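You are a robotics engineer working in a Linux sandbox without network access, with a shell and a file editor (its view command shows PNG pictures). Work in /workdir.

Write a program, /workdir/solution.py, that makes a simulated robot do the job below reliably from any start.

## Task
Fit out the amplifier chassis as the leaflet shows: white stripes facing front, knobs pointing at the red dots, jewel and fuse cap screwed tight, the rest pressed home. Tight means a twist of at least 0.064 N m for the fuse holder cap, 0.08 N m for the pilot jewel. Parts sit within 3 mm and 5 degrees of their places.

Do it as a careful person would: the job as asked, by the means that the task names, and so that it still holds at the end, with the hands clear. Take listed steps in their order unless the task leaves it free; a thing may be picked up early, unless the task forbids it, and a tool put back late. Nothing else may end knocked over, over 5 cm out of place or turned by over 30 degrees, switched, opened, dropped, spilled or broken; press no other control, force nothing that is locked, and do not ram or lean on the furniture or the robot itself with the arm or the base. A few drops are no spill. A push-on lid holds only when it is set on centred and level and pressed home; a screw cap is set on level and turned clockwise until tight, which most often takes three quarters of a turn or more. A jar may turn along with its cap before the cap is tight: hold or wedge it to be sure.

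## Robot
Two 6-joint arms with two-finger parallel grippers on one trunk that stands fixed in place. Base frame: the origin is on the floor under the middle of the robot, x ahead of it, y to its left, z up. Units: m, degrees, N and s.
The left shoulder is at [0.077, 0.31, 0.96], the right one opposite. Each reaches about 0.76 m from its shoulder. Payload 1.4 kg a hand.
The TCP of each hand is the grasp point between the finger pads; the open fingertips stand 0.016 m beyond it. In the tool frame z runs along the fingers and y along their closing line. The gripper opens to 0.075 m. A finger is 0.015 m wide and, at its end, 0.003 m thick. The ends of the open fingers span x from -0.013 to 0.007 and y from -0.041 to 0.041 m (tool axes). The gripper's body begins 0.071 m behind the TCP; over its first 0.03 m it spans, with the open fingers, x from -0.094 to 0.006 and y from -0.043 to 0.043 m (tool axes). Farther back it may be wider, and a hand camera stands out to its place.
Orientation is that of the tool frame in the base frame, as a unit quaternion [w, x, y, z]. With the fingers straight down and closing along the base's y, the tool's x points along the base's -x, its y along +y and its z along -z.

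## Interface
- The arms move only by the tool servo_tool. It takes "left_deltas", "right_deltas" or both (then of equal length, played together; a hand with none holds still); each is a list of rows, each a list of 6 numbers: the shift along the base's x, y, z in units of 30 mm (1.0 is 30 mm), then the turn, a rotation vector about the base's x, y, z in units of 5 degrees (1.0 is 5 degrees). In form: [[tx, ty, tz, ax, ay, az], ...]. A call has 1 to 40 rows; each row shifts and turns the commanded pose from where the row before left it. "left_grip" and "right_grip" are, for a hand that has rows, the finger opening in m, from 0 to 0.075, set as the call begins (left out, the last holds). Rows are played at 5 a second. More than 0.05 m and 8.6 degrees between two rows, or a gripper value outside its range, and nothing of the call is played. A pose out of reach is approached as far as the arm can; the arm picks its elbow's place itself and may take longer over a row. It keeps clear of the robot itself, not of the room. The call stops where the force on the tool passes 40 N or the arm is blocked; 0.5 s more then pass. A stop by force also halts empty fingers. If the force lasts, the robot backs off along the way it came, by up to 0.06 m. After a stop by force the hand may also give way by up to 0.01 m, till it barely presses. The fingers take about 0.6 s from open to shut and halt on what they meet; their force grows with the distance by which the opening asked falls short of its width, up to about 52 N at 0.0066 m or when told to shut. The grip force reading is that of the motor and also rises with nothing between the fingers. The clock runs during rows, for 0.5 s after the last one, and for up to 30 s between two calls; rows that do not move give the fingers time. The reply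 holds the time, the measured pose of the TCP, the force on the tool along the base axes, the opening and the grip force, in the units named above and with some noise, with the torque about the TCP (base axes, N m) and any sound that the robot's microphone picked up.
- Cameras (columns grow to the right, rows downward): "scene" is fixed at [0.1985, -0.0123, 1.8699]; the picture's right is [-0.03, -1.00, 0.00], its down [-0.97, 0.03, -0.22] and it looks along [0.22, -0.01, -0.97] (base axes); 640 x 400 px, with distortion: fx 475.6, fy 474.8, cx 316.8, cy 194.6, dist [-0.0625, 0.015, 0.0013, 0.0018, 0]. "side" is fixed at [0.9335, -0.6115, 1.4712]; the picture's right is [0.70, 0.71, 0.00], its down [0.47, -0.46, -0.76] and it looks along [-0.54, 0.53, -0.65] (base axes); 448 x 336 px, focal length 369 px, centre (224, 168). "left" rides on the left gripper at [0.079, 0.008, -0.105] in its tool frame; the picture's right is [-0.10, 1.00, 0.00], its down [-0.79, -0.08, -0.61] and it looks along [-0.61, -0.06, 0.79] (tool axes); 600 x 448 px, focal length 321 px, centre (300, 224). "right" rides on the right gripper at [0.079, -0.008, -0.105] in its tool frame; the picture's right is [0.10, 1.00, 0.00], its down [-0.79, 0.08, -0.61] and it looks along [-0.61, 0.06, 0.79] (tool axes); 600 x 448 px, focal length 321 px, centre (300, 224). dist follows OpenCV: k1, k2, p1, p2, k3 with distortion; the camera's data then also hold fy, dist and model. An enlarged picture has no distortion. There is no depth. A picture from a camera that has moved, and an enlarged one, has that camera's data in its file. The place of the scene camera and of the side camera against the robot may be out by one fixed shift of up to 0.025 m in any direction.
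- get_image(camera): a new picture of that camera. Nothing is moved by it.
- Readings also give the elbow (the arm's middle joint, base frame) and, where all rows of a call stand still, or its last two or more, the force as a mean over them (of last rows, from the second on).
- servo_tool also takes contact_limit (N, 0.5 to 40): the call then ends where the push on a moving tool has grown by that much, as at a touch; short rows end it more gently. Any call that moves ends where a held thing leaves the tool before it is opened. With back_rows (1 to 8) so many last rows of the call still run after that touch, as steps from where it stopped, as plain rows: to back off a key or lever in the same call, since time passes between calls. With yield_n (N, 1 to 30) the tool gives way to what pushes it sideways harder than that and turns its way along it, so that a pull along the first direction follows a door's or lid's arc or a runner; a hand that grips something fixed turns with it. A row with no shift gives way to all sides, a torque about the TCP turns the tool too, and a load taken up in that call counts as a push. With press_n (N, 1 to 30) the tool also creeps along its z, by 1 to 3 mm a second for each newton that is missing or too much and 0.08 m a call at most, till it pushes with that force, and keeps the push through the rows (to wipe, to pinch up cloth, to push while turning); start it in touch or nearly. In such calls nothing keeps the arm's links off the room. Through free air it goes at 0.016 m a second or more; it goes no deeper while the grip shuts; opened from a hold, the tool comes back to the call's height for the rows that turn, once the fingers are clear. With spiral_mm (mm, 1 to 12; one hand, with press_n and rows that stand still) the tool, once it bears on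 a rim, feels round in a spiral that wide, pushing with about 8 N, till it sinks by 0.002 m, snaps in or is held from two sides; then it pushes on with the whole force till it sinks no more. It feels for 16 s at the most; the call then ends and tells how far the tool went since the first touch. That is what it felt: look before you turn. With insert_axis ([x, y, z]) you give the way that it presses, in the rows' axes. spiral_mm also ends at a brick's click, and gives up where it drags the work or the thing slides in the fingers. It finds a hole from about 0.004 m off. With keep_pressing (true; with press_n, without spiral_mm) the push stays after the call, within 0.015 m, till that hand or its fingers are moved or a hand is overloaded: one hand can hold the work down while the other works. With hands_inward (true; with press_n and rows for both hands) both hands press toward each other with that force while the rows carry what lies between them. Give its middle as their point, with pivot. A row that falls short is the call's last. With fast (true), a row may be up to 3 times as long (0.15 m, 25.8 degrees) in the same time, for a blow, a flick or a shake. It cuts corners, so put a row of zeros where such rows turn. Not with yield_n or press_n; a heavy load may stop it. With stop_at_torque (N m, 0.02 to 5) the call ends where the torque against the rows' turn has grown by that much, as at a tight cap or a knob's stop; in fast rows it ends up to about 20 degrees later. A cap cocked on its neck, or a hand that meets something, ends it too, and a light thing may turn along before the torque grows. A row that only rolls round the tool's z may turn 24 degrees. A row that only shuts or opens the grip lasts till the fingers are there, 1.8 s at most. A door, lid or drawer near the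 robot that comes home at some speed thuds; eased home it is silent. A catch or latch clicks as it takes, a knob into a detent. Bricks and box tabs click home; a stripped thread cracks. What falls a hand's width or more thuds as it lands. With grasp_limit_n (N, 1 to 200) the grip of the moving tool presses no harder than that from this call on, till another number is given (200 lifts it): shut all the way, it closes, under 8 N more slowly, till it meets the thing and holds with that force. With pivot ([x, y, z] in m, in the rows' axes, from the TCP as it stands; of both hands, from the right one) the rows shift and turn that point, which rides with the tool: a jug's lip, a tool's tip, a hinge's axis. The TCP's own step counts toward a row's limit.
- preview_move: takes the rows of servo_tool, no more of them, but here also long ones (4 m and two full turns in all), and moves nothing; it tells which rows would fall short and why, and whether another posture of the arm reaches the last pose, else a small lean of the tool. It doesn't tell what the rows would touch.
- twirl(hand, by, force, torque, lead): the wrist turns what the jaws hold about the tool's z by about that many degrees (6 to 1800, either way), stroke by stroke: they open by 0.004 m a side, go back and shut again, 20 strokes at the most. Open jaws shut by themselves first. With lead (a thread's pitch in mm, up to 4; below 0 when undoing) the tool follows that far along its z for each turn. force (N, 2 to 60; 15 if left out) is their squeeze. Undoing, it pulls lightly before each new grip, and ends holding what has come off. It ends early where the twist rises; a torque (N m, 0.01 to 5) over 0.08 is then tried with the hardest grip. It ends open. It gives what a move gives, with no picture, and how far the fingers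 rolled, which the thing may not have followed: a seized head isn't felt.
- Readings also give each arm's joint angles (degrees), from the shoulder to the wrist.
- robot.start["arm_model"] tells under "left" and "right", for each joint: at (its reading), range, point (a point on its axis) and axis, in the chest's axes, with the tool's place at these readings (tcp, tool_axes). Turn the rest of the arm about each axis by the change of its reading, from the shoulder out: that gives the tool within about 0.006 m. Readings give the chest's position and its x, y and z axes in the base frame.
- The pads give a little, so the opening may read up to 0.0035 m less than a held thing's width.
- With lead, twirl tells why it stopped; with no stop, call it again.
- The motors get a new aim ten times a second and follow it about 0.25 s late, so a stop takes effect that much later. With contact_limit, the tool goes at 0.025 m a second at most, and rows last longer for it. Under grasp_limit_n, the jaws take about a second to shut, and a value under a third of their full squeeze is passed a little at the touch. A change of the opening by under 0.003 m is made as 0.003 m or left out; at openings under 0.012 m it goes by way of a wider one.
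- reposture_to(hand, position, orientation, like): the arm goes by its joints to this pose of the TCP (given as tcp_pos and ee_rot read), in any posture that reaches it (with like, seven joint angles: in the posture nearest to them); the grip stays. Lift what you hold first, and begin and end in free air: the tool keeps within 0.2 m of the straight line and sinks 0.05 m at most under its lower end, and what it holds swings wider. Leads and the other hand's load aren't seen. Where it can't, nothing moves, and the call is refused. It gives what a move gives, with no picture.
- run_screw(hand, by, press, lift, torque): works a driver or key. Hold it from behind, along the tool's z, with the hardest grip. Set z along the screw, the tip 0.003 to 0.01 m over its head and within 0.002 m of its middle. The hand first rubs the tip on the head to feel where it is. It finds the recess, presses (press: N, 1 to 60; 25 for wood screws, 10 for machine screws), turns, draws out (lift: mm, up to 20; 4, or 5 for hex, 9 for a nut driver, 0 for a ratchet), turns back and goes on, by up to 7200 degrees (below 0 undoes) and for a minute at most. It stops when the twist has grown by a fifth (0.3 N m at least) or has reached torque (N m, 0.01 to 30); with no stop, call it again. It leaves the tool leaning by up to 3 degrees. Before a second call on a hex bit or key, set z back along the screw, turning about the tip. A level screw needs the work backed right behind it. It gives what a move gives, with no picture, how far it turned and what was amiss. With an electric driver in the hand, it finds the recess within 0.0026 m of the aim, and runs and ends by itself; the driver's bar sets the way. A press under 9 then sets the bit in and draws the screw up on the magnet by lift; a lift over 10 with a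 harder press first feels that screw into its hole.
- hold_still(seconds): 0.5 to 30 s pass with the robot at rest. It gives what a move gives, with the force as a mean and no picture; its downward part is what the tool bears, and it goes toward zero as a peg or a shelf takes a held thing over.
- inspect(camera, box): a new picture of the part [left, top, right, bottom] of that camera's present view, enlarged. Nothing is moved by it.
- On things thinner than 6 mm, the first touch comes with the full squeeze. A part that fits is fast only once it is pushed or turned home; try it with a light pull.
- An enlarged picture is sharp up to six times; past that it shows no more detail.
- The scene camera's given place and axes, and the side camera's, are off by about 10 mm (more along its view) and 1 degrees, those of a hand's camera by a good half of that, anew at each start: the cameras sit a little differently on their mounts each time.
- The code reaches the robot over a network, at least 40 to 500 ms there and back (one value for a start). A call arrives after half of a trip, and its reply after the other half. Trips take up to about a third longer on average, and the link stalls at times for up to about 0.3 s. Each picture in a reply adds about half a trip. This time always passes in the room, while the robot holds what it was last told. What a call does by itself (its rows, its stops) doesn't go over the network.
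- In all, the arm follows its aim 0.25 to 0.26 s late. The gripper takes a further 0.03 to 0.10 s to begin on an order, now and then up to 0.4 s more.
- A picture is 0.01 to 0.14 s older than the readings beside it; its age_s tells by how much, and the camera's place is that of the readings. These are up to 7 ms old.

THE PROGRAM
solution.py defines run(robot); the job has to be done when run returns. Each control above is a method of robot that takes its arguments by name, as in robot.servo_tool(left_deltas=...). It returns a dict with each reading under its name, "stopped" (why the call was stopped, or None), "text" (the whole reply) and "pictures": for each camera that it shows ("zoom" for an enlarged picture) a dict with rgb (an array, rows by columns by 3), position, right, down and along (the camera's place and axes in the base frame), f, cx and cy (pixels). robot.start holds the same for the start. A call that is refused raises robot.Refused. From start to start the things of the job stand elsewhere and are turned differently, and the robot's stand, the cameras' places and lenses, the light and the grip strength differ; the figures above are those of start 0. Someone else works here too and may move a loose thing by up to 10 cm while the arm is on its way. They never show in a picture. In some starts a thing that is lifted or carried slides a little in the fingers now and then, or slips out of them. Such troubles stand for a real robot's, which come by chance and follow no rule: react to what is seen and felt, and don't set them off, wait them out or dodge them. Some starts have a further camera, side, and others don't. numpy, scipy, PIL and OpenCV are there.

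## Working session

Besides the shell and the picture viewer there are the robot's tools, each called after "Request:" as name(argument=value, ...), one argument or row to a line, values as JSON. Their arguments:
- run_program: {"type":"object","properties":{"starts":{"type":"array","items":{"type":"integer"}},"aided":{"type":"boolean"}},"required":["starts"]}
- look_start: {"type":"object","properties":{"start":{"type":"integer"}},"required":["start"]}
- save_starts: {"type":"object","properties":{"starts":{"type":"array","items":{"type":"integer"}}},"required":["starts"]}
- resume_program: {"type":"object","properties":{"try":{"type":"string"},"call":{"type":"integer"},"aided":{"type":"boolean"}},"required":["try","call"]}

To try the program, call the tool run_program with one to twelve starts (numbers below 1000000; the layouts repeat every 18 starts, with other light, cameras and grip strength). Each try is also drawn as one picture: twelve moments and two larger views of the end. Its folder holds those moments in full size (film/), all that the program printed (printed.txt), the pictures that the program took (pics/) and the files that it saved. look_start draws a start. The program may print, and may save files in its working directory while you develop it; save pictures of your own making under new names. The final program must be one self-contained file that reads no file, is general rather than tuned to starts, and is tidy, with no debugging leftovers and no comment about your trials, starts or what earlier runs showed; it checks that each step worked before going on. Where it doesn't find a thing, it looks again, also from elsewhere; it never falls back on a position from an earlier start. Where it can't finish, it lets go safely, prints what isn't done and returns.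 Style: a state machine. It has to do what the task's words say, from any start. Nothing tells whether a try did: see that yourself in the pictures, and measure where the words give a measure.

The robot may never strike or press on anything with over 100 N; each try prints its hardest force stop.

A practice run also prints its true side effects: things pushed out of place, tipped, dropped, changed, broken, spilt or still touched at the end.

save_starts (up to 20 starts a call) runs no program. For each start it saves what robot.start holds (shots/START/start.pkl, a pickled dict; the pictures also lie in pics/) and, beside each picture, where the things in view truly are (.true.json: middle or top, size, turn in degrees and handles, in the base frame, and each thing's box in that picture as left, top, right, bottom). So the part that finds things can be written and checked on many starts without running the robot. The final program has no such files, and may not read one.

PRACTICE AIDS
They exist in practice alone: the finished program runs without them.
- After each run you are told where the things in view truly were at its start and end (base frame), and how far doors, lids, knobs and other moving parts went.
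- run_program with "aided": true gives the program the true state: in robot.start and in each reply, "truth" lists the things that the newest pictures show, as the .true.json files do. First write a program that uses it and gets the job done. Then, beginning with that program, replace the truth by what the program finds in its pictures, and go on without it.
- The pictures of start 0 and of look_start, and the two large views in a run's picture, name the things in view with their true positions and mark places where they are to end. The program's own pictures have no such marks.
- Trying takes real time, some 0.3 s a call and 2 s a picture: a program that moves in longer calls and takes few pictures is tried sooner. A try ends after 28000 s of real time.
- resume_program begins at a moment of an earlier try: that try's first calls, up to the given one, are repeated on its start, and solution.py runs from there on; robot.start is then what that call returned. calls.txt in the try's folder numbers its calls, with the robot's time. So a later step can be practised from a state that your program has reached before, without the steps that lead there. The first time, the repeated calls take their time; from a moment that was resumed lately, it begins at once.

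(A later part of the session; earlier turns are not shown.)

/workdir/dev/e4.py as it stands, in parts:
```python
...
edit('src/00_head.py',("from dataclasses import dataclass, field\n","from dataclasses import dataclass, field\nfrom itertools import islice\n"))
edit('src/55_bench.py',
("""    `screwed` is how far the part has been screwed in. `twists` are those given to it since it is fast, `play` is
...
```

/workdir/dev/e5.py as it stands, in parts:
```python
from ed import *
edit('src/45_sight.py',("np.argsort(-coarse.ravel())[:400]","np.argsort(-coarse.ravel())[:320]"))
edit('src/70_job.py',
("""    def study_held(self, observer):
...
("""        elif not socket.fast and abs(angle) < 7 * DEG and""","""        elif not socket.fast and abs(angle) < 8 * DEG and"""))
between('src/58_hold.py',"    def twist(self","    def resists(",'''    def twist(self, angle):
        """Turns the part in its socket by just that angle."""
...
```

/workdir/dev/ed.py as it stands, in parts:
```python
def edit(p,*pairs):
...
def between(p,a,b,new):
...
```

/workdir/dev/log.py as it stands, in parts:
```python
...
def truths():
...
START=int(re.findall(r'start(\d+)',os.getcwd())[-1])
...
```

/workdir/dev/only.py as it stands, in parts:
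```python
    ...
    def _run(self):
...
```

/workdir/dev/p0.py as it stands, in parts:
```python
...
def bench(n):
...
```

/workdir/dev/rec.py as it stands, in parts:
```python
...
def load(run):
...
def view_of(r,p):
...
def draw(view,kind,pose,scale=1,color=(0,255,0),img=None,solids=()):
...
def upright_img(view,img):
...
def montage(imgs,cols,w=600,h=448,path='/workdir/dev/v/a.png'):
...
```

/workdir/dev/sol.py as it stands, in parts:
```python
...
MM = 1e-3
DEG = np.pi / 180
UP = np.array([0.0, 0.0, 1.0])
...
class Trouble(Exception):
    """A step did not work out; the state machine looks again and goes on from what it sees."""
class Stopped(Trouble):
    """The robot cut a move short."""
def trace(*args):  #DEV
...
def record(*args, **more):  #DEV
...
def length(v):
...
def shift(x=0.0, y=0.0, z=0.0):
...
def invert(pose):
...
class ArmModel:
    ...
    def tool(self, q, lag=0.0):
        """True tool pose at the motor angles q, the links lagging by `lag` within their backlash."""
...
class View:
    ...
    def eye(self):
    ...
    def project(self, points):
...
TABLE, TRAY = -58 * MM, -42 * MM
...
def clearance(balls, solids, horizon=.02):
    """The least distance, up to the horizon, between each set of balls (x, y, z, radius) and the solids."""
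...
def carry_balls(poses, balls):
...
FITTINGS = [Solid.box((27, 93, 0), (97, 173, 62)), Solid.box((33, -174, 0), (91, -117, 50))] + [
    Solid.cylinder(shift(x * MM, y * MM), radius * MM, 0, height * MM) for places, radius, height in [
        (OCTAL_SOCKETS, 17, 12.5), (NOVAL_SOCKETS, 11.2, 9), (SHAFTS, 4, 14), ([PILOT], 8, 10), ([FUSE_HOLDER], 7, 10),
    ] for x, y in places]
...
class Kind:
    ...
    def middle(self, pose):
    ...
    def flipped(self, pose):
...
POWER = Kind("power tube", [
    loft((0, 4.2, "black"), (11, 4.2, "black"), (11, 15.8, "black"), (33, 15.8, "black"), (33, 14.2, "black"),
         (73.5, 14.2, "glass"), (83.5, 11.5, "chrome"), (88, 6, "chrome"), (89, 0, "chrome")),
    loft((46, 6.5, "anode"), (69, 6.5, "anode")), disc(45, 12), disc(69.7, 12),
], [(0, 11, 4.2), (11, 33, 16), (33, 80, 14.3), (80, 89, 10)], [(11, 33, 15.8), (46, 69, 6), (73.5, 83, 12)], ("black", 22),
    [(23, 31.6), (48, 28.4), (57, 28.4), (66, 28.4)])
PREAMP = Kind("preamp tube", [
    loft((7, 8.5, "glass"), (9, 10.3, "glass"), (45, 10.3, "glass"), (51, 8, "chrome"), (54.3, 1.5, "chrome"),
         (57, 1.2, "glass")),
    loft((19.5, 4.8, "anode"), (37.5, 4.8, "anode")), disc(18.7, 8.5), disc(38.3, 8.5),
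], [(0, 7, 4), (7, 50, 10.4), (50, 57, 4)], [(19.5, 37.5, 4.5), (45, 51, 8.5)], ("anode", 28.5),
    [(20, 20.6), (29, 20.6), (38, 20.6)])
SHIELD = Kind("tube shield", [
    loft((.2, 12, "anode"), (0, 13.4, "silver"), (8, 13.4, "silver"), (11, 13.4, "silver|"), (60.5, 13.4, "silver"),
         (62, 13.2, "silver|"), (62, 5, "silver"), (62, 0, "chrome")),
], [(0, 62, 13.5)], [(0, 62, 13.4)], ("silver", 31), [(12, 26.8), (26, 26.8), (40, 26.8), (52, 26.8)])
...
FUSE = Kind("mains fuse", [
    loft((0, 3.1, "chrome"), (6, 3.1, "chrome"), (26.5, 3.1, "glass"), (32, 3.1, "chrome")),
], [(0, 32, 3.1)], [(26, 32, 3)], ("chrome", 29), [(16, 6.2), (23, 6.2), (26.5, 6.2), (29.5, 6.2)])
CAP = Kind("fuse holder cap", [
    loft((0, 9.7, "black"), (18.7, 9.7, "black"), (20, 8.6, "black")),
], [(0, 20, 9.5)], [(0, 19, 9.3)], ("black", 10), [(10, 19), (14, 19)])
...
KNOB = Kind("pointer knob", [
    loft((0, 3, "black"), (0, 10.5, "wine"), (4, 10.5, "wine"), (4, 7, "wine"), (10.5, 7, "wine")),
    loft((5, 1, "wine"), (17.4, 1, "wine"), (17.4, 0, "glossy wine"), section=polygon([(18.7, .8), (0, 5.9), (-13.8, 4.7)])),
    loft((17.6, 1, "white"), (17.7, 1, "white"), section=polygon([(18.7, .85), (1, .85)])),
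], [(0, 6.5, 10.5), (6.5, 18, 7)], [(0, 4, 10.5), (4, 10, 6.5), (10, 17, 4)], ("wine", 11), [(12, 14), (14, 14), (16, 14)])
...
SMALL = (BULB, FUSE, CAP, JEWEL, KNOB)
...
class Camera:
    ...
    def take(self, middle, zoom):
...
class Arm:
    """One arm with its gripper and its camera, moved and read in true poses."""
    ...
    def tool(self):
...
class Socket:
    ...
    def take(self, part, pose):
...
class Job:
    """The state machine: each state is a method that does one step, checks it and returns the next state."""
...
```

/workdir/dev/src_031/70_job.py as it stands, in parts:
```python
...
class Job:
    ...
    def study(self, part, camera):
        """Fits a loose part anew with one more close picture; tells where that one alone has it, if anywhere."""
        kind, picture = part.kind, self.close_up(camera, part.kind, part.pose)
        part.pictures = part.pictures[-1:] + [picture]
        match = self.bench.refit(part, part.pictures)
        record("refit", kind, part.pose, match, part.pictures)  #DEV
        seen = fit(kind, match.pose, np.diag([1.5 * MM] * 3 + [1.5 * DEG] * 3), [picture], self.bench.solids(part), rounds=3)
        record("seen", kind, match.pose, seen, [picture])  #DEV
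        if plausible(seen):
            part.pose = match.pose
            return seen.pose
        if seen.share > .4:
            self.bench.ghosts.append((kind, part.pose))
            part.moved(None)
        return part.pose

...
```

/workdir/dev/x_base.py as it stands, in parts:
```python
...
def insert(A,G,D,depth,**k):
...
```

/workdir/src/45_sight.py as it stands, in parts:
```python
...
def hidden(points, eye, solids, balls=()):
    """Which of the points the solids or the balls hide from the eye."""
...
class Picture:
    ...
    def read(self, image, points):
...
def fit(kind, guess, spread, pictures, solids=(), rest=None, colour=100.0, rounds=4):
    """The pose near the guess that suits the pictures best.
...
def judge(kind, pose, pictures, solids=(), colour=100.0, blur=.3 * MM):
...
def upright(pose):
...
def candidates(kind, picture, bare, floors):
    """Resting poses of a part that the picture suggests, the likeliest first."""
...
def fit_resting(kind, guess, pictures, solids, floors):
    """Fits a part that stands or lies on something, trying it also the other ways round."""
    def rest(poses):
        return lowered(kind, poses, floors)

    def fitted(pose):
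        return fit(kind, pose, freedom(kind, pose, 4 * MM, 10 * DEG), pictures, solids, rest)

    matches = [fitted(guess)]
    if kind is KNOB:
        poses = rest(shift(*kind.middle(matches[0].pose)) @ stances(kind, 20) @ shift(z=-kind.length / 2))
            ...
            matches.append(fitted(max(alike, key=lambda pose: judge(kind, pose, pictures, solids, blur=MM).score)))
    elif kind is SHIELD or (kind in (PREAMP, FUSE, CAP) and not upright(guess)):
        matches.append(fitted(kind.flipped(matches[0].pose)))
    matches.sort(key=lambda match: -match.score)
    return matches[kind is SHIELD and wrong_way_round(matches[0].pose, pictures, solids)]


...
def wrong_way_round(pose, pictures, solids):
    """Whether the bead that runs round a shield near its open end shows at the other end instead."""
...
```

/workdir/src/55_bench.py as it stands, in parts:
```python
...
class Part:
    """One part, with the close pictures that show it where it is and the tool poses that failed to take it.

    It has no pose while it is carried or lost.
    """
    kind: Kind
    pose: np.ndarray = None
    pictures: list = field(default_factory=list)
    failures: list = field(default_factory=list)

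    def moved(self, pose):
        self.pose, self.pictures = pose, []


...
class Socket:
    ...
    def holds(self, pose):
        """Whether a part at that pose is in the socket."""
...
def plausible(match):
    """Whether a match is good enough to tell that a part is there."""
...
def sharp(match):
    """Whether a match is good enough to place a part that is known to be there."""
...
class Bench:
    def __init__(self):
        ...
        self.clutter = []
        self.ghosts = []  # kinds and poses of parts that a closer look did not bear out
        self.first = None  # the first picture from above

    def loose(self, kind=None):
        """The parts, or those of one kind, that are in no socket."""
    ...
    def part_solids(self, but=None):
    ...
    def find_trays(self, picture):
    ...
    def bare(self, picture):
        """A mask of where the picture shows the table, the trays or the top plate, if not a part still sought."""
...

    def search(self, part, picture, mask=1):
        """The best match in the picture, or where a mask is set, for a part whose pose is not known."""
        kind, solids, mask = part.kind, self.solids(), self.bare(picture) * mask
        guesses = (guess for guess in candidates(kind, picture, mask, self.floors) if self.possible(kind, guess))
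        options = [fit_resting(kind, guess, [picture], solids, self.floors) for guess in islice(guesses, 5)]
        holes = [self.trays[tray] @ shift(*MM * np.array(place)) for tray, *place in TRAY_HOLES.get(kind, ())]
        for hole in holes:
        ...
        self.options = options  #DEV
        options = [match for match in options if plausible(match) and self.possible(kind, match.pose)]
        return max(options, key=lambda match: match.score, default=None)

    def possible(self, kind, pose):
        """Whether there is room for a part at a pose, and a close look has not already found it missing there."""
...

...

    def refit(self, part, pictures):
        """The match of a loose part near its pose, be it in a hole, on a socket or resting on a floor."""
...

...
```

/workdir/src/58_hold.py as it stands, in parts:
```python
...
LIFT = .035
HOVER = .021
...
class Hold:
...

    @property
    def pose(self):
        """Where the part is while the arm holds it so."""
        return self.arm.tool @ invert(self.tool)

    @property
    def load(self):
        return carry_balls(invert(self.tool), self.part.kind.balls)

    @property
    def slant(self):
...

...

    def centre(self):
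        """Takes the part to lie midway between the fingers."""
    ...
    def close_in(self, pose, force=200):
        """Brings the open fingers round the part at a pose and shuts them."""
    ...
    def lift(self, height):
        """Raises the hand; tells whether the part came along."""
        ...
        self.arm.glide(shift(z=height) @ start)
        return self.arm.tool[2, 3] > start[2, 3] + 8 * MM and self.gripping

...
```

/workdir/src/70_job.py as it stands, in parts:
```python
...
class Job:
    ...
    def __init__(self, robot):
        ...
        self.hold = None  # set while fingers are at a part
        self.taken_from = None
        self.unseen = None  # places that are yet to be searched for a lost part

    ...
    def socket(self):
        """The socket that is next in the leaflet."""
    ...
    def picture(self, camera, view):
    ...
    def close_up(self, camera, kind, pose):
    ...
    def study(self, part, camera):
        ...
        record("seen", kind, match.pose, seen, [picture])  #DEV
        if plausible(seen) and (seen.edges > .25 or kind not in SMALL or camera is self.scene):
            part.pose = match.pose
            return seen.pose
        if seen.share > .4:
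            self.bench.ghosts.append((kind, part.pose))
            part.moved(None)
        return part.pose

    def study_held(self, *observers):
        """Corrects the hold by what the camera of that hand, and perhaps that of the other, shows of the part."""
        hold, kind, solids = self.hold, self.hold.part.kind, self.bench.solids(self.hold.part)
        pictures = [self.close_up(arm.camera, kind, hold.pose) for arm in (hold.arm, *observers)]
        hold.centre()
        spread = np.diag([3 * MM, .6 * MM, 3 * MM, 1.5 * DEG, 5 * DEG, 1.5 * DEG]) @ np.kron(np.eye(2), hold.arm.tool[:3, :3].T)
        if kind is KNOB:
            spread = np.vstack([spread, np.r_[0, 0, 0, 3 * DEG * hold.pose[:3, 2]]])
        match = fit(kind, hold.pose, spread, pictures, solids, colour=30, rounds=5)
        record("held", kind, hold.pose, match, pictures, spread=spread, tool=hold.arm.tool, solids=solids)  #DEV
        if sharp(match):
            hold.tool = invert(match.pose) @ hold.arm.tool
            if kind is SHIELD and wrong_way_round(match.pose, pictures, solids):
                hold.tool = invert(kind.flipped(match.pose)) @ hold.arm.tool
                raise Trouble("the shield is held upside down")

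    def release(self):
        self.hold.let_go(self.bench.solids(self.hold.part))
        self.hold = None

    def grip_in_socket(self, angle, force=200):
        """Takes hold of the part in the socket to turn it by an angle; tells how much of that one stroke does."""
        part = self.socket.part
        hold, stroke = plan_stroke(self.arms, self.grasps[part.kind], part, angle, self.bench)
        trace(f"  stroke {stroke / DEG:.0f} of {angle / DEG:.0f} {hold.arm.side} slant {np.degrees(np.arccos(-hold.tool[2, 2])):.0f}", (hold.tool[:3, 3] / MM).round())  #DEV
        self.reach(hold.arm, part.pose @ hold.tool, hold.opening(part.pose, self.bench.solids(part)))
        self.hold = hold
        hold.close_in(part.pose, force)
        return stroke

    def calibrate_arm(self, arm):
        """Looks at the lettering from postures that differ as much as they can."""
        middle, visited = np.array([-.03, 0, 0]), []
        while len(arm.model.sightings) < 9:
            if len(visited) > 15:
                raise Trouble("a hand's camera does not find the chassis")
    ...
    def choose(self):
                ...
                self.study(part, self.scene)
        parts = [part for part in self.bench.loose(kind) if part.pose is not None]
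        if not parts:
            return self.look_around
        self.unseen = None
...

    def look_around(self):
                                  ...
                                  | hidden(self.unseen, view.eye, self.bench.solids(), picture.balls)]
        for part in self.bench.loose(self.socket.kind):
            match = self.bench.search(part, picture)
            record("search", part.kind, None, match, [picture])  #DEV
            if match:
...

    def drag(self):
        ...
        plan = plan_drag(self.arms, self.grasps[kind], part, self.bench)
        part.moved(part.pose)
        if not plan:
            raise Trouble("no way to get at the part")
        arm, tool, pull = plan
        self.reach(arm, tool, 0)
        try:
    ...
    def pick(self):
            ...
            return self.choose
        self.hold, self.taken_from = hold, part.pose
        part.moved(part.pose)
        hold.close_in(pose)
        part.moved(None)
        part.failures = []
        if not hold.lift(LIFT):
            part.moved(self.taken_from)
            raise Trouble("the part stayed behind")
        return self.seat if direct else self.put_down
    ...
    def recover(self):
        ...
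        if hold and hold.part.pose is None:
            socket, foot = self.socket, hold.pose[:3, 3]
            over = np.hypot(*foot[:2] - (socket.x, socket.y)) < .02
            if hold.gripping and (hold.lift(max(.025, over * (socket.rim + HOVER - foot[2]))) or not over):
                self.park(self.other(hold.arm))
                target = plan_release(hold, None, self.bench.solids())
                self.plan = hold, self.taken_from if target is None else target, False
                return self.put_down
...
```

```bash
cd /workdir; grep "search tube shield\|plan tube shield\|gone\|seen tube shield" runs/032_start44/trace.txt | cut -c1-170 | head -16; awk '$1>=559 && $1<=565' runs/032_start44/calls.txt | cut -c1-260
```

```text
  search tube shield [ -70.  -461.   -43.9] ax [ 0.87 -0.5   0.02] e0.33 c0.72 s1.00 ERR [0.  1.  0.1] tilt 89/90 yaw 60.0
  search tube shield [  90.1 -296.6  -43.7] ax [ 0.93  0.37 -0.03] e0.34 c0.62 s1.00 ERR [0.1 0.4 0.3] tilt 91/90 yaw 23.0
  search tube shield [  35.2 -254.9  -28.5] ax [-0.73 -0.69 -0.  ] e0.36 c0.58 s1.00 ERR [0.2 1.1 0.5] tilt 90/89 yaw 129.0
  seen tube shield [ -69.7 -461.6  -44.5] ax [ 0.86 -0.51  0.01] e0.25 c0.69 s1.00 moved [ 0.1 -0.1 -0.2] 0d ERR [ 0.3  0.4 -0.5] tilt 89/90 yaw 60.0
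  seen tube shield [  90.7 -297.2  -44.4] ax [ 0.92  0.38 -0.01] e0.34 c0.62 s1.00 moved [ 0.1 -0.2 -0.3] 0d ERR [ 0.7 -0.2 -0.4] tilt 91/90 yaw 23.0
  seen tube shield [  35.  -255.1  -28.5] ax [-0.74 -0.68  0.01] e0.28 c0.67 s1.00 moved [ 0. -0. -0.] 0d ERR [-0.   0.9  0.5] tilt 90/89 yaw 129.0
plan tube shield [  35. -255.  -28.] right slant 49 tool [-5.  0. 56.] roll -0.00 start 0.51 total 3.07 via [-210. -150.  -27.] [0. 0. 1.]
  seen tube shield [  34.4 -256.1  -29.1] ax [-0.74 -0.67  0.01] e0.35 c0.43 s1.00 moved [-1.  -1.  -0.6] 1d ERR [-0.6 -0.1 -0.1] tilt 89/89 yaw 129.0
  gone tube shield e0.01 c0.29 s1.00
  search tube shield [-200.  -163.3  -24.2] ax [-0.2   0.39  0.9 ] e0.54 c0.86 s1.00 ERR [  6.  -11.3   2.8] tilt 26/0 yaw 156.0
  seen tube shield [-200.2 -162.4  -24.2] ax [-0.2   0.37  0.91] e0.43 c0.87 s1.00 moved [-0.  0. -0.] 0d ERR [  5.8 -10.4   2.8] tilt 25/0 yaw 156.0
plan tube shield [-200. -162.  -24.] left slant 35 tool [-1.  0. 53.] roll -0.07 start 0.07 total 0.43 direct
  seen tube shield [-199.1 -162.8  -25.7] ax [-0.21  0.36  0.91] e0.11 c0.03 s1.00 moved [ 0.5 -0.6 -1.5] 1d ERR [  6.9 -10.8   1.3] tilt 25/0 yaw 156.0
  search tube shield [-185.1 -178.2  -32.7] ax [ 0.61 -0.67 -0.42] e0.28 c0.03 s1.00 ERR [ 20.9 -26.2  -5.7] tilt 115/0 yaw 156.0
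  seen tube shield [-189.7 -176.8  -27.9] ax [-0.44  0.65  0.62] e0.20 c0.35 s1.00 moved [-0.1  0.1  0.3] 0d ERR [ 16.3 -24.8  -0.9] tilt 52/0 yaw 156.0
plan tube shield [-190. -177.  -28.] right slant 56 tool [-1.  0. 41.] roll 0.00 start 0.07 total 0.75 direct
559 958.9 s servo_tool
560 960.4 s servo_tool
561 964.7 s servo_tool
562 965.9 s servo_tool
563 967.2 s servo_tool
564 968.2 s servo_tool
565 969.6 s servo_tool
```

```bash
cd /workdir; grep "search tube shield\|plan tube shield\|gone\|seen tube shield\|== pick tube sh\|== seat tube sh\|== put_down tube sh" runs/032_start44/trace.txt | cut -c1-170 | sed -n 17,45p; python3 - <<'E'
import sys; sys.path.insert(0,'dev')
from rec import *
imgs=[]
for r in load('032_start44'):
    if r['K'] is SHIELD and r['name'] in('seen','search') and 480<r['n']<552:
        p=r['pics'][0]
        v=view_of(r,p); im=draw(v,r['K'],r['match']['pose'])
        if r['name']=='search':
            u,w=v.project(r['K'].middle(r['match']['pose'])).astype(int); im=im[max(w-75,0):w+75,max(u-100,0):u+100]; im=cv2.resize(im,None,fx=3,fy=3)
        else: im=upright_img(v,im)
        im=np.ascontiguousarray(im); cv2.putText(im,f"{r['name']} {r['n']} e{r['match']['edges']:.2f}",(5,20),0,.6,(255,255,0),2); imgs.append(im)
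print(len(imgs)); montage(imgs[:12],4,400,300)
E
```

```text
  search tube shield [-185.1 -178.2  -32.7] ax [ 0.61 -0.67 -0.42] e0.28 c0.03 s1.00 ERR [ 20.9 -26.2  -5.7] tilt 115/0 yaw 156.0
  seen tube shield [-189.7 -176.8  -27.9] ax [-0.44  0.65  0.62] e0.20 c0.35 s1.00 moved [-0.1  0.1  0.3] 0d ERR [ 16.3 -24.8  -0.9] tilt 52/0 yaw 156.0
plan tube shield [-190. -177.  -28.] right slant 56 tool [-1.  0. 41.] roll 0.00 start 0.07 total 0.75 direct
== pick tube shield #539 t=913
  seen tube shield [-190.8 -174.4  -26.5] ax [-0.41  0.62  0.67] e0.04 c-0.34 s1.00 moved [ 0.6 -0.1  0.6] 1d ERR [ 15.2 -22.4   0.5] tilt 48/0 yaw 156.0
  search tube shield none
plan tube shield [ -70. -462.  -44.] right slant 90 tool [-6.  0. 12.] roll -0.00 start 0.39 total 3.77 via [-210. -100.  -45.] [0.5 0.9 0. ]
== pick tube shield #550 t=936
  seen tube shield [ -68.6 -463.2  -43.5] ax [ 0.87 -0.5  -0.01] e0.20 c0.76 s1.00 moved [ 0.1 -0.1  1. ] 1d ERR [ 1.4 -1.2  0.5] tilt 91/90 yaw 60.0
== put_down tube shield #560 t=960
  gone tube shield e-0.00 c-0.12 s1.00
  search tube shield [-234.6 -135.8  -43.5] ax [ 0.76  0.65 -0.03] e0.30 c0.71 s1.00 ERR [-0.6  0.2  0.5] tilt 92/90 yaw 131.0
  search tube shield [-226.3 -190.   -44.5] ax [-0.93 -0.37 -0.  ] e0.32 c0.67 s1.00 ERR [-0.3  1.   0.5] tilt 90/90 yaw 112.0
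  seen tube shield [-233.7 -136.   -44.7] ax [0.75 0.66 0.  ] e0.22 c0.67 s1.00 moved [ 0.  -0.1 -0.2] 0d ERR [ 0.3  0.  -0.7] tilt 90/90 yaw 131.0
  seen tube shield [-226.5 -190.   -44.6] ax [-0.92 -0.38 -0.  ] e0.22 c0.68 s1.00 moved [ 0.  -0.  -0.1] 0d ERR [-0.5  1.   0.4] tilt 90/90 yaw 112.0
plan tube shield [-234. -136.  -44.] left slant 56 tool [-5.  0. 29.] roll 0.00 start 0.43 total 1.18 direct
== pick tube shield #576 t=976
  seen tube shield [-233.5 -134.8  -44.9] ax [0.74 0.67 0.07] e0.22 c0.73 s1.00 moved [ 0.3 -0.1 -2.4] 0d ERR [ 0.5  1.2 -0.9] tilt 86/90 yaw 131.0
== seat tube shield #586 t=1002
plan tube shield [-226. -190.  -44.] left slant 70 tool [-9.  0. 15.] roll 0.17 start 0.94 total 2.47 direct
== pick tube shield #627 t=1069
  seen tube shield [-225.5 -190.   -41.9] ax [-0.92 -0.38 -0.01] e0.26 c0.69 s1.00 moved [0.1 0.1 2.2] 1d ERR [0.5 1.  3.1] tilt 91/90 yaw 112.0
== seat tube shield #637 t=1092
plan tube shield [  91. -297.  -44.] right slant 130 tool [-8.  0. 34.] roll -0.17 start 1.24 total 4.84 via [-210.    0.  -45.] [0.5 0.9 0. ]
== pick tube shield #680 t=1163
  seen tube shield [  90.1 -298.8  -44.1] ax [0.92 0.39 0.  ] e0.42 c0.60 s1.00 moved [-0.9 -1.2  0.4] 1d ERR [ 0.1 -1.8 -0.1] tilt 90/90 yaw 23.0
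== put_down tube shield #690 t=1186
  gone tube shield e0.07 c0.37 s1.00
  search tube shield [-205.5   -0.5  -43.7] ax [ 0.5   0.86 -0.02] e0.22 c0.63 s1.00 ERR [-0.5  0.5  1.3] tilt 91/90 yaw -30.0Traceback (most recent call last):
  File "<stdin>", line 7, in <module>
TypeError: 'NoneType' object is not subscriptable
```

```bash
cd /workdir; python3 - <<'E'
import sys; sys.path.insert(0,'dev')
from rec import *
imgs=[]
for r in load('032_start44'):
    if r['K'] is SHIELD and r['name'] in('seen','search') and 505<r['n']<551:
        p=r['pics'][0]
        v=view_of(r,p); im=draw(v,r['K'],r['match'] and r['match']['pose'])
        if r['name']=='search':
            u,w=v.project((-.205,-.155,-.03)).astype(int); im=im[max(w-75,0):w+75,max(u-100,0):u+100]; im=cv2.resize(im,None,fx=3,fy=3)
        else: im=upright_img(v,im)
        im=np.ascontiguousarray(im); cv2.putText(im,f"{r['name']} {r['n']}",(5,20),0,.6,(255,255,0),2); imgs.append(im)
print(len(imgs)); montage(imgs[:8],4,400,300)
E
```

```text
7
```

View /workdir/dev/v/a.png

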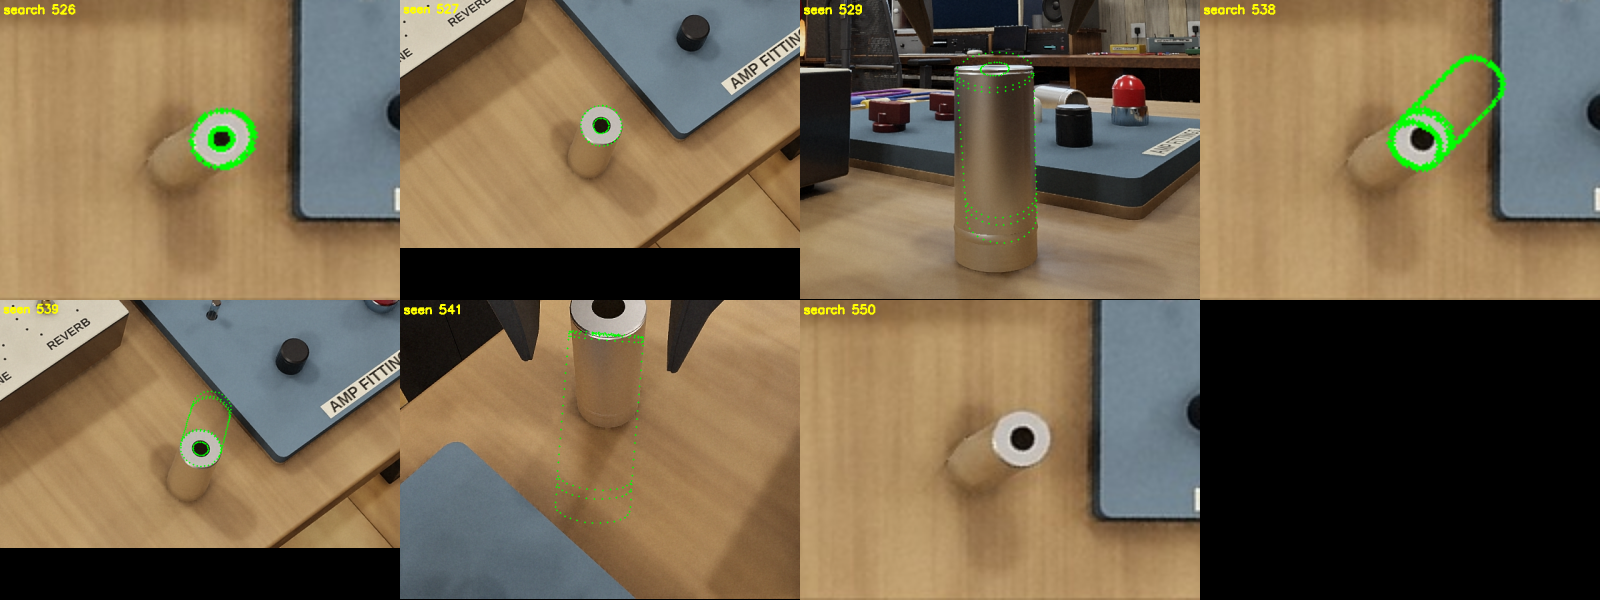

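```bash
cd /workdir/dev; cat ed.py; python3 - <<'E'
from ed import *
edit('src/55_bench.py',
('''    It has no pose while it is carried or lost.
    """
    kind: Kind
    pose: np.ndarray = None
''','''    It has no pose while it is carried or lost.
    """
    kind: Kind
    pose: np.ndarray = None
    taken_from: np.ndarray = None
'''),
('''        self.first = None  # the first picture from above
''','''        self.first = None  # the first picture from above
        self.changed = None  # where the latest one differs from that, or shows nothing
'''),
('''    def search(self, part, picture, mask=1):
        """The best match in the picture, or where a mask is set, for a part whose pose is not known."""
        kind, solids, mask = part.kind, self.solids(), self.bare(picture) * mask
        guesses = (guess for guess in candidates(kind, picture, mask, self.floors) if self.possible(kind, guess))
        options = [fit_resting(kind, guess, [picture], solids, self.floors) for guess in islice(guesses, 5)]
''','''    def search(self, part, picture, mask=1, hints=()):
        """The best match for a part whose pose is not known: in the picture, where a mask is set, or at a hinted pose."""
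        kind, solids, mask = part.kind, self.solids(), self.bare(picture) * mask
        guesses = (guess for guess in candidates(kind, picture, mask, self.floors) if self.possible(part, guess))
        options = [fit_resting(kind, guess, [picture], solids, self.floors) for guess in (*hints, *islice(guesses, 5))]
'''),
('plausible(match) and self.possible(kind, match.pose)]','plausible(match) and self.possible(part, match.pose)]'))
between('src/55_bench.py','    def possible(','    def refit(','''    def possible(self, part, pose):
        """Whether a part has room to rest at a pose, and what has been seen so far leaves it open that it does."""
        kind, middle = part.kind, part.kind.middle(pose)
        core = carry_balls(pose, kind.balls * (1, 1, 1, .3))
        if .6 < abs(pose[2, 2]) < .99 or clearance(core, FITTINGS + self.part_solids()) <= 0:
            return False
        if any(other is kind and upright(ghost) == upright(pose) and length(kind.middle(ghost) - middle) < kind.radius
               for other, ghost in self.ghosts):
            return False
        if part.taken_from is None or length(kind.middle(part.taken_from) - middle) < kind.length / 2:
            return True
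        first, middle = self.first, middle[None]
        return not first.read(1 - self.changed, middle[None]).any() or hidden(middle, first.view.eye, self.solids(), first.balls).any()

    def update(self, picture):
        """Forgets the loose parts that the picture does not show where they were, and seeks all that are lost."""
        self.first = self.first or picture
        changes = cv2.GaussianBlur(picture.colours - self.first.colours, (0, 0), 1.5) * (1, 2, 2)
        self.changed = cv2.dilate(np.uint8((length(changes) > .17) | (picture.shown == 0)), np.ones((15, 15), np.uint8))
        hints = {part: [part.pose] for part in self.loose() if part.pose is not None}
        for part in hints:
            match = judge(part.kind, part.pose, [picture], self.solids(part), blur=MM)
            if match.share > .5 and not plausible(match):
                trace(f"  gone {part.kind.name} e{match.edges:.2f} c{match.colours:.2f} s{match.share:.2f}")  #DEV
                part.moved(None)
        for part in self.loose():
            if part.pose is None:
                match = self.search(part, picture, self.changed, hints.get(part, ())) or self.search(part, picture)
                part.moved(match and match.pose)
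                record("search", part.kind, None, match, [picture])  #DEV

    def doubt(self, part):
        """Takes it that a part is not where it seemed to be."""
        self.ghosts.append((part.kind, part.pose))
        part.moved(None)

''')
edit('src/45_sight.py',
('    elif kind is SHIELD or (kind in (PREAMP, FUSE, CAP) and not upright(guess)):','    elif kind in (SHIELD, CAP) or not upright(guess):'))
edit('src/70_job.py',
('        self.taken_from = None\n',''),
('''        if plausible(seen) and (seen.edges > .25 or kind not in SMALL or camera is self.scene):
''','''        if plausible(seen):
'''),
('''            self.bench.ghosts.append((kind, part.pose))
            part.moved(None)
''','''            self.bench.doubt(part)
'''),
('''        parts = [part for part in self.bench.loose(kind) if part.pose is not None]
        if not parts:
''','''        parts = [part for part in self.bench.loose(kind) if part.pose is not None]
        if not parts or any(part.pose is None and part.taken_from is not None for part in self.bench.loose(kind)):
'''),
('''        for part in self.bench.loose(self.socket.kind):
            match = self.bench.search(part, picture)
''','''        for part in [part for part in self.bench.loose(self.socket.kind) if part.pose is None]:
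            match = self.bench.search(part, picture)
'''),
('''        part.moved(part.pose)
        if not plan:
            raise Trouble("no way to get at the part")
''','''        if not plan:
            self.bench.doubt(part)
            return self.survey
'''),
('''        self.hold, self.taken_from = hold, part.pose
        part.moved(part.pose)
        hold.close_in(pose)
        part.moved(None)
        part.failures = []
        if not hold.lift(LIFT):
            part.moved(self.taken_from)
''','''        self.hold = hold
        part.moved(part.pose)
        hold.close_in(pose)
        hold.tool = invert(pose) @ arm.tool
        hold.centre()
        part.taken_from, part.pose, part.failures = part.pose, None, []
        if not hold.lift(LIFT):
            part.moved(part.taken_from)
'''),
('''            socket, foot = self.socket, hold.pose[:3, 3]
            over = np.hypot(*foot[:2] - (socket.x, socket.y)) < .02
            if hold.gripping and (hold.lift(max(.025, over * (socket.rim + HOVER - foot[2]))) or not over):
''','''            socket = self.socket
            x, y, z = socket.kind.middle(hold.pose) - UP * socket.kind.length / 2
            over = np.hypot(x - socket.x, y - socket.y) < .02
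            if hold.loaded and (hold.lift(max(.025, over * (socket.rim + HOVER - z))) or not over):
'''),
('self.plan = hold, self.taken_from if target is None else target, False','self.plan = hold, hold.part.taken_from if target is None else target, False'))
between('src/70_job.py','    def study_held(','    def release(','''    def study_held(self, *observers):
        """Corrects the hold by what the camera of that hand, and perhaps that of the other, shows of the part.

        If that agrees poorly, the part may have slid down between the fingers, and is sought lower too.
        """
        hold, kind, solids = self.hold, self.hold.part.kind, self.bench.solids(self.hold.part)
        hold.centre()
        spread = np.diag([3 * MM, .6 * MM, 3 * MM, 1.5 * DEG, 5 * DEG, 1.5 * DEG]) @ np.kron(np.eye(2), hold.arm.tool[:3, :3].T)
        if kind is KNOB:
            spread = np.vstack([spread, np.r_[0, 0, 0, 3 * DEG * hold.pose[:3, 2]]])
        options = []
        for slid in (0, HOVER / 2, HOVER):
            pictures = [self.close_up(arm.camera, kind, shift(z=-slid) @ hold.pose) for arm in (hold.arm, *observers)]
            match = fit(kind, shift(z=-slid) @ hold.pose, spread, pictures, solids, colour=30, rounds=5)
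            record("held", kind, hold.pose, match, pictures, spread=spread, tool=hold.arm.tool, solids=solids)  #DEV
            options.append((match.edges - .04 * bool(slid), match, pictures))
            if options[0][0] > .16 or self.socket.holds(hold.pose):
                break
        _, match, pictures = max(options, key=lambda option: option[0])
        if sharp(match):
            hold.tool = invert(match.pose) @ hold.arm.tool
            if kind is SHIELD and not self.socket.holds(match.pose) and wrong_way_round(match.pose, pictures, solids):
                hold.tool = invert(kind.flipped(match.pose)) @ hold.arm.tool
                raise Trouble("the shield is held upside down")

''')
edit('src/58_hold.py',
('''    @property
    def gripping(self):
        return self.arm.opening == 0 and -4 * MM < self.arm.width - self.width < 3 * MM
''','''    @property
    def loaded(self):
        """Whether the fingers are shut on anything."""
        return self.arm.opening == 0 and self.arm.width > min(self.width / 3, 4 * MM)

    @property
    def gripping(self):
        """Whether they are shut on something of the right width."""
        return self.loaded and -4 * MM < self.arm.width - self.width < 3 * MM
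'''),
('+ 8 * MM and self.gripping','+ 8 * MM and self.loaded'))
E
grep -n "taken_from" ../src/*.py
```

```text
def edit(p,*pairs):
    p='/workdir/'+p; s=open(p).read()
    for a,b in pairs:
        assert s.count(a)==1,(p,a,s.count(a)); s=s.replace(a,b)
    open(p,'w').write(s)
def between(p,a,b,new):
    p='/workdir/'+p; s=open(p).read(); i=s.index(a); j=s.index(b,i+1) if b else len(s); open(p,'w').write(s[:i]+new+s[j:])
../src/55_bench.py:25:    taken_from: np.ndarray = None
../src/55_bench.py:181:        if part.taken_from is None or length(kind.middle(part.taken_from) - middle) < kind.length / 2:
../src/70_job.py:207:        if not parts or any(part.pose is None and part.taken_from is not None for part in self.bench.loose(kind)):
../src/70_job.py:281:        part.taken_from, part.pose, part.failures = part.pose, None, []
../src/70_job.py:283:            part.moved(part.taken_from)
../src/70_job.py:431:                self.plan = hold, hold.part.taken_from if target is None else target, False
```

```bash
cd /workdir/dev; python3 - <<'E'
from ed import *
edit('src/55_bench.py',
('''        for part in self.loose():
            if part.pose is None:
                match = self.search(part, picture, self.changed, hints.get(part, ())) or self.search(part, picture)
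                part.moved(match and match.pose)
                record("search", part.kind, None, match, [picture])  #DEV
''','''        for part in self.lost():
            match = self.search(part, picture, self.changed, hints.get(part, ())) if part in hints or part.handled else None
            match = match or self.search(part, picture)
            part.moved(match and match.pose)
            record("search", part.kind, None, match, [picture])  #DEV
'''),
('''    def moved(self, pose):
        self.pose, self.pictures = pose, []
''','''    @property
    def handled(self):
        return self.taken_from is not None

    def moved(self, pose):
        self.pose, self.pictures = pose, []
'''),
('if part.taken_from is None or length','if not part.handled or length'),
('''    @property
    def floors(self):''','''    def lost(self, kind=None):
        """Those of them that have no pose; first the ones that have been in a hand."""
        return sorted((part for part in self.loose(kind) if part.pose is None), key=lambda part: not part.handled)

    @property
    def floors(self):'''))
edit('src/70_job.py',
('any(part.pose is None and part.taken_from is not None for part in self.bench.loose(kind))','any(part.handled for part in self.bench.lost(kind))'),
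('for part in [part for part in self.bench.loose(self.socket.kind) if part.pose is None]:','for part in self.bench.lost(self.socket.kind):'),
('''        hold.close_in(pose)
        hold.tool = invert(pose) @ arm.tool
        hold.centre()
''','''        hold.close_in(pose)
        x, _, z = (invert(pose @ hold.tool) @ arm.tool)[:3, 3]
        hold.tool = hold.tool @ shift(x, 0, z)
'''))
E
cd ..; python3 dev/build.py; cd dev; cat > re1.py <<'E'
"replay of surveys: run, map names"
from rec import *
import time
def bench_at(R,n):
    B=Bench(); first=[r for r in R if r['name']=='search'][0]; B.first=pictures(first)[0]; B.find_trays(B.first)
    return B
run='032_start44'; R=load(run)
B=bench_at(R,526); r=[r for r in R if r['n']==526 and r['name']=='search'][0]; P=pictures(r)[0]
B.parts=[Part(SHIELD,shift(-.21,-.15,TABLE),shift(.035,-.255,-.028))]
sol.trace=print
sol.record=lambda name,kind,g,m,p:print(name,m and ((kind.middle(m.pose)*1e3).round(1),m.pose[:3,2].round(2),round(m.edges,2),round(m.colours,2)),[((kind.middle(o.pose)*1e3).round(),o.pose[2,2].round(2),round(o.score*1e3),round(o.edges,2)) for o in B.options])
B.update(P)
B.parts[0].pose=None; B.update(P)
run='032_start42'; R=load(run)
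B=bench_at(R,238); r=[r for r in R if r['n']==238 and r['name']=='search'][0]; P=pictures(r)[0]
B.parts=[Part(POWER,None,shift(-.1,.26,-.028))]
B.update(P); print(r['truth'])
for run in ('032_start42','032_start44'):
  for r in load(run):
    if r['name']=='held' and r['match']['edges']<.1:
        Ps=pictures(r)
        for slid in (0,HOVER/2,HOVER):
            m=fit(r['K'],shift(z=-slid)@r['guess'],r['spread'],Ps,r['solids'],colour=30,rounds=5); print(run,slid,round(m.edges,2),((r['K'].middle(m.pose)-r['truth']['p'])*1e3).round(1))
E
export OMP_NUM_THREADS=1; python3 re1.py 2>&1 | cut -c1-600
```

```text
2442 lines
  gone tube shield e0.04 c0.30 s1.00
search (array([-206. , -151.2,  -27. ]), array([0., 0., 1.]), np.float64(0.34), np.float64(0.41)) [(array([-206., -151.,  -27.]), np.float64(1.0), 167, np.float64(0.34)), (array([-175., -177.,  -44.]), np.float64(-0.0), 38, np.float64(0.14)), (array([-204., -154.,  -27.]), np.float64(-1.0), 122, np.float64(0.25)), (array([-182., -158.,  -44.]), np.float64(0.0), 19, np.float64(0.07)), (array([-210., -178.,  -44.]), np.float64(0.0), 51, np.float64(0.15)), (array([-193., -184.,  -34.]), np.float64(-0.36), 33, np.float64(0.1))]
search (array([-204.3, -153.8,  -27. ]), array([ 0.,  0., -1.]), np.float64(0.25), np.float64(0.23)) [(array([-175., -177.,  -44.]), np.float64(-0.0), 38, np.float64(0.14)), (array([-204., -154.,  -27.]), np.float64(-1.0), 122, np.float64(0.25)), (array([-182., -158.,  -44.]), np.float64(0.0), 19, np.float64(0.07)), (array([-210., -178.,  -44.]), np.float64(0.0), 51, np.float64(0.15)), (array([-193., -184.,  -34.]), np.float64(-0.36), 33, np.float64(0.1))]
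search (array([-230.8,  290.4,  -26.7]), array([-0.99,  0.11, -0.06]), np.float64(0.41), np.float64(0.74)) [(array([-231.,  290.,  -27.]), np.float64(-0.06), 397, np.float64(0.41)), (array([-211.,  278.,    2.]), np.float64(1.0), 73, np.float64(0.09)), (array([ 72., 280., -14.]), np.float64(1.0), 94, np.float64(0.07)), (array([-209.,  289.,  -25.]), np.float64(-0.08), 211, np.float64(0.17)), (array([ 97., 287., -42.]), np.float64(-0.03), 253, np.float64(0.26))]
{'name': 'power tube', 'centre': [0.355, 0.39, 0.773], 'size': [0.032, 0.032, 0.089], 'yaw': 87.0, 'tilt': 94, 'foot_top_z': [0.748, 0.799], 'p': array([-0.23 ,  0.29 , -0.025])}
032_start42 0 0.07 [ 0.3  1.2 23.2]
032_start42 0.0105 0.08 [-0.3  1.3 15.1]
032_start42 0.021 0.21 [-0.7  1.   0.3]
032_start44 0 0.08 [-1.9  0.9 12.9]
032_start44 0.0105 0.09 [-1.8  0.8 12.5]
032_start44 0.021 0.21 [-1.7  0.5  0.3]
```

```bash
cd /workdir/dev; python3 - <<'E'
from ed import *
edit('src/45_sight.py',
('    elif kind in (SHIELD, CAP) or not upright(guess):','    elif kind is SHIELD or not upright(guess):'),
('matches[kind is SHIELD and wrong_way_round(','matches[kind is SHIELD and not upright(guess) and wrong_way_round('))
E
cat > drops.py <<'E'
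# harness: every part slips out once on its first carry
PATIENCE=50
_rng=np.random.default_rng(START); _state=dict(part=None,left=0,done=set())
_play=Arm.play; _vantage=Job.vantage
def _slip(arm,rows,hold):
    _state['done'].add(hold.part); _state['part']=None
    trace('SLIP',hold.part.kind.name,(hold.part.kind.middle(hold.pose)/MM).round(),hold.pose[:3,2].round(2),'#',ROBOT.n)
    try: _play(arm,rows,min(arm.width+.008,.075))
    except Stopped: pass
    _play(arm,[np.zeros(6)]*2,0)
    if not hold.loaded:
        ROBOT.hold_still(seconds=1)
        raise Stopped('the held thing left the tool')
def _carrying():
    hold=ROBOT.job.hold
    if hold and hold.part.pose is None and hold.part not in _state['done'] and hold.arm.opening==0:
        if _state['part'] is not hold.part: _state['part']=hold.part; _state['left']=int(_rng.integers(3,36))
        return hold
def _play2(self,steps,grip=None,**o):
    hold=_carrying()
    if hold and hold.arm is self and grip is None:
        k=_state['left']; steps=list(steps)
        if k<len(steps):
            if k>0: _play(self,steps[:k],**o)
            _slip(self,steps[k:k+1],hold)
            if steps[k+1:]: _play(self,steps[k+1:],**o)
            return
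        _state['left']-=len(steps)
    _play(self,steps,grip,**o)
Arm.play=_play2
def _vantage2(self,*a,**k):
    hold=_carrying()
    if hold: _slip(hold.arm,[np.zeros(6)],hold)
    return _vantage(self,*a,**k)
Job.vantage=_vantage2
_finish=Job.finish; _run=Job.run
def _run2(self):
    while self.socket:
        _run(self)
        if self.socket:
            kind=self.socket.kind
            trace('GAVE UP',kind.name,[((t['p']/MM).round().tolist(),t['tilt']) for t in truths() if t['name']==kind.name],'#',ROBOT.n)
            self.scene.take(self.scene.whole.centre,1.6)
            self.socket.done=True; self.calibrate=self.survey; self.unseen=None; self.hold=None
            for part in self.bench.lost(kind)[:1]: self.bench.parts.remove(part)
Job.run=_run2
Job.finish=lambda self:(globals().__setitem__('_p',print),globals().__setitem__('print',lambda *a:None),_finish(self),globals().__setitem__('print',_p))
E
cd ..; python3 dev/build.py log.py drops.py; cd dev;  export OMP_NUM_THREADS=1 OPENBLAS_NUM_THREADS=1; python3 mock.py 21 24 2>&1 | tail -12 | cut -c1-400
```

```text
2538 lines
21 done 17 t=1894 calls 987 cpu 58 calibrate:73 survey:164 choose:2 pick:300 put_down:70 seat:720 inspect:58 fasten:251 tick_off:0 drag:19 screw:227
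24 done 17 t=1831 calls 948 cpu 48 calibrate:78 survey:141 choose:6 pick:280 put_down:66 seat:721 inspect:51 fasten:255 tick_off:0 screw:222
```

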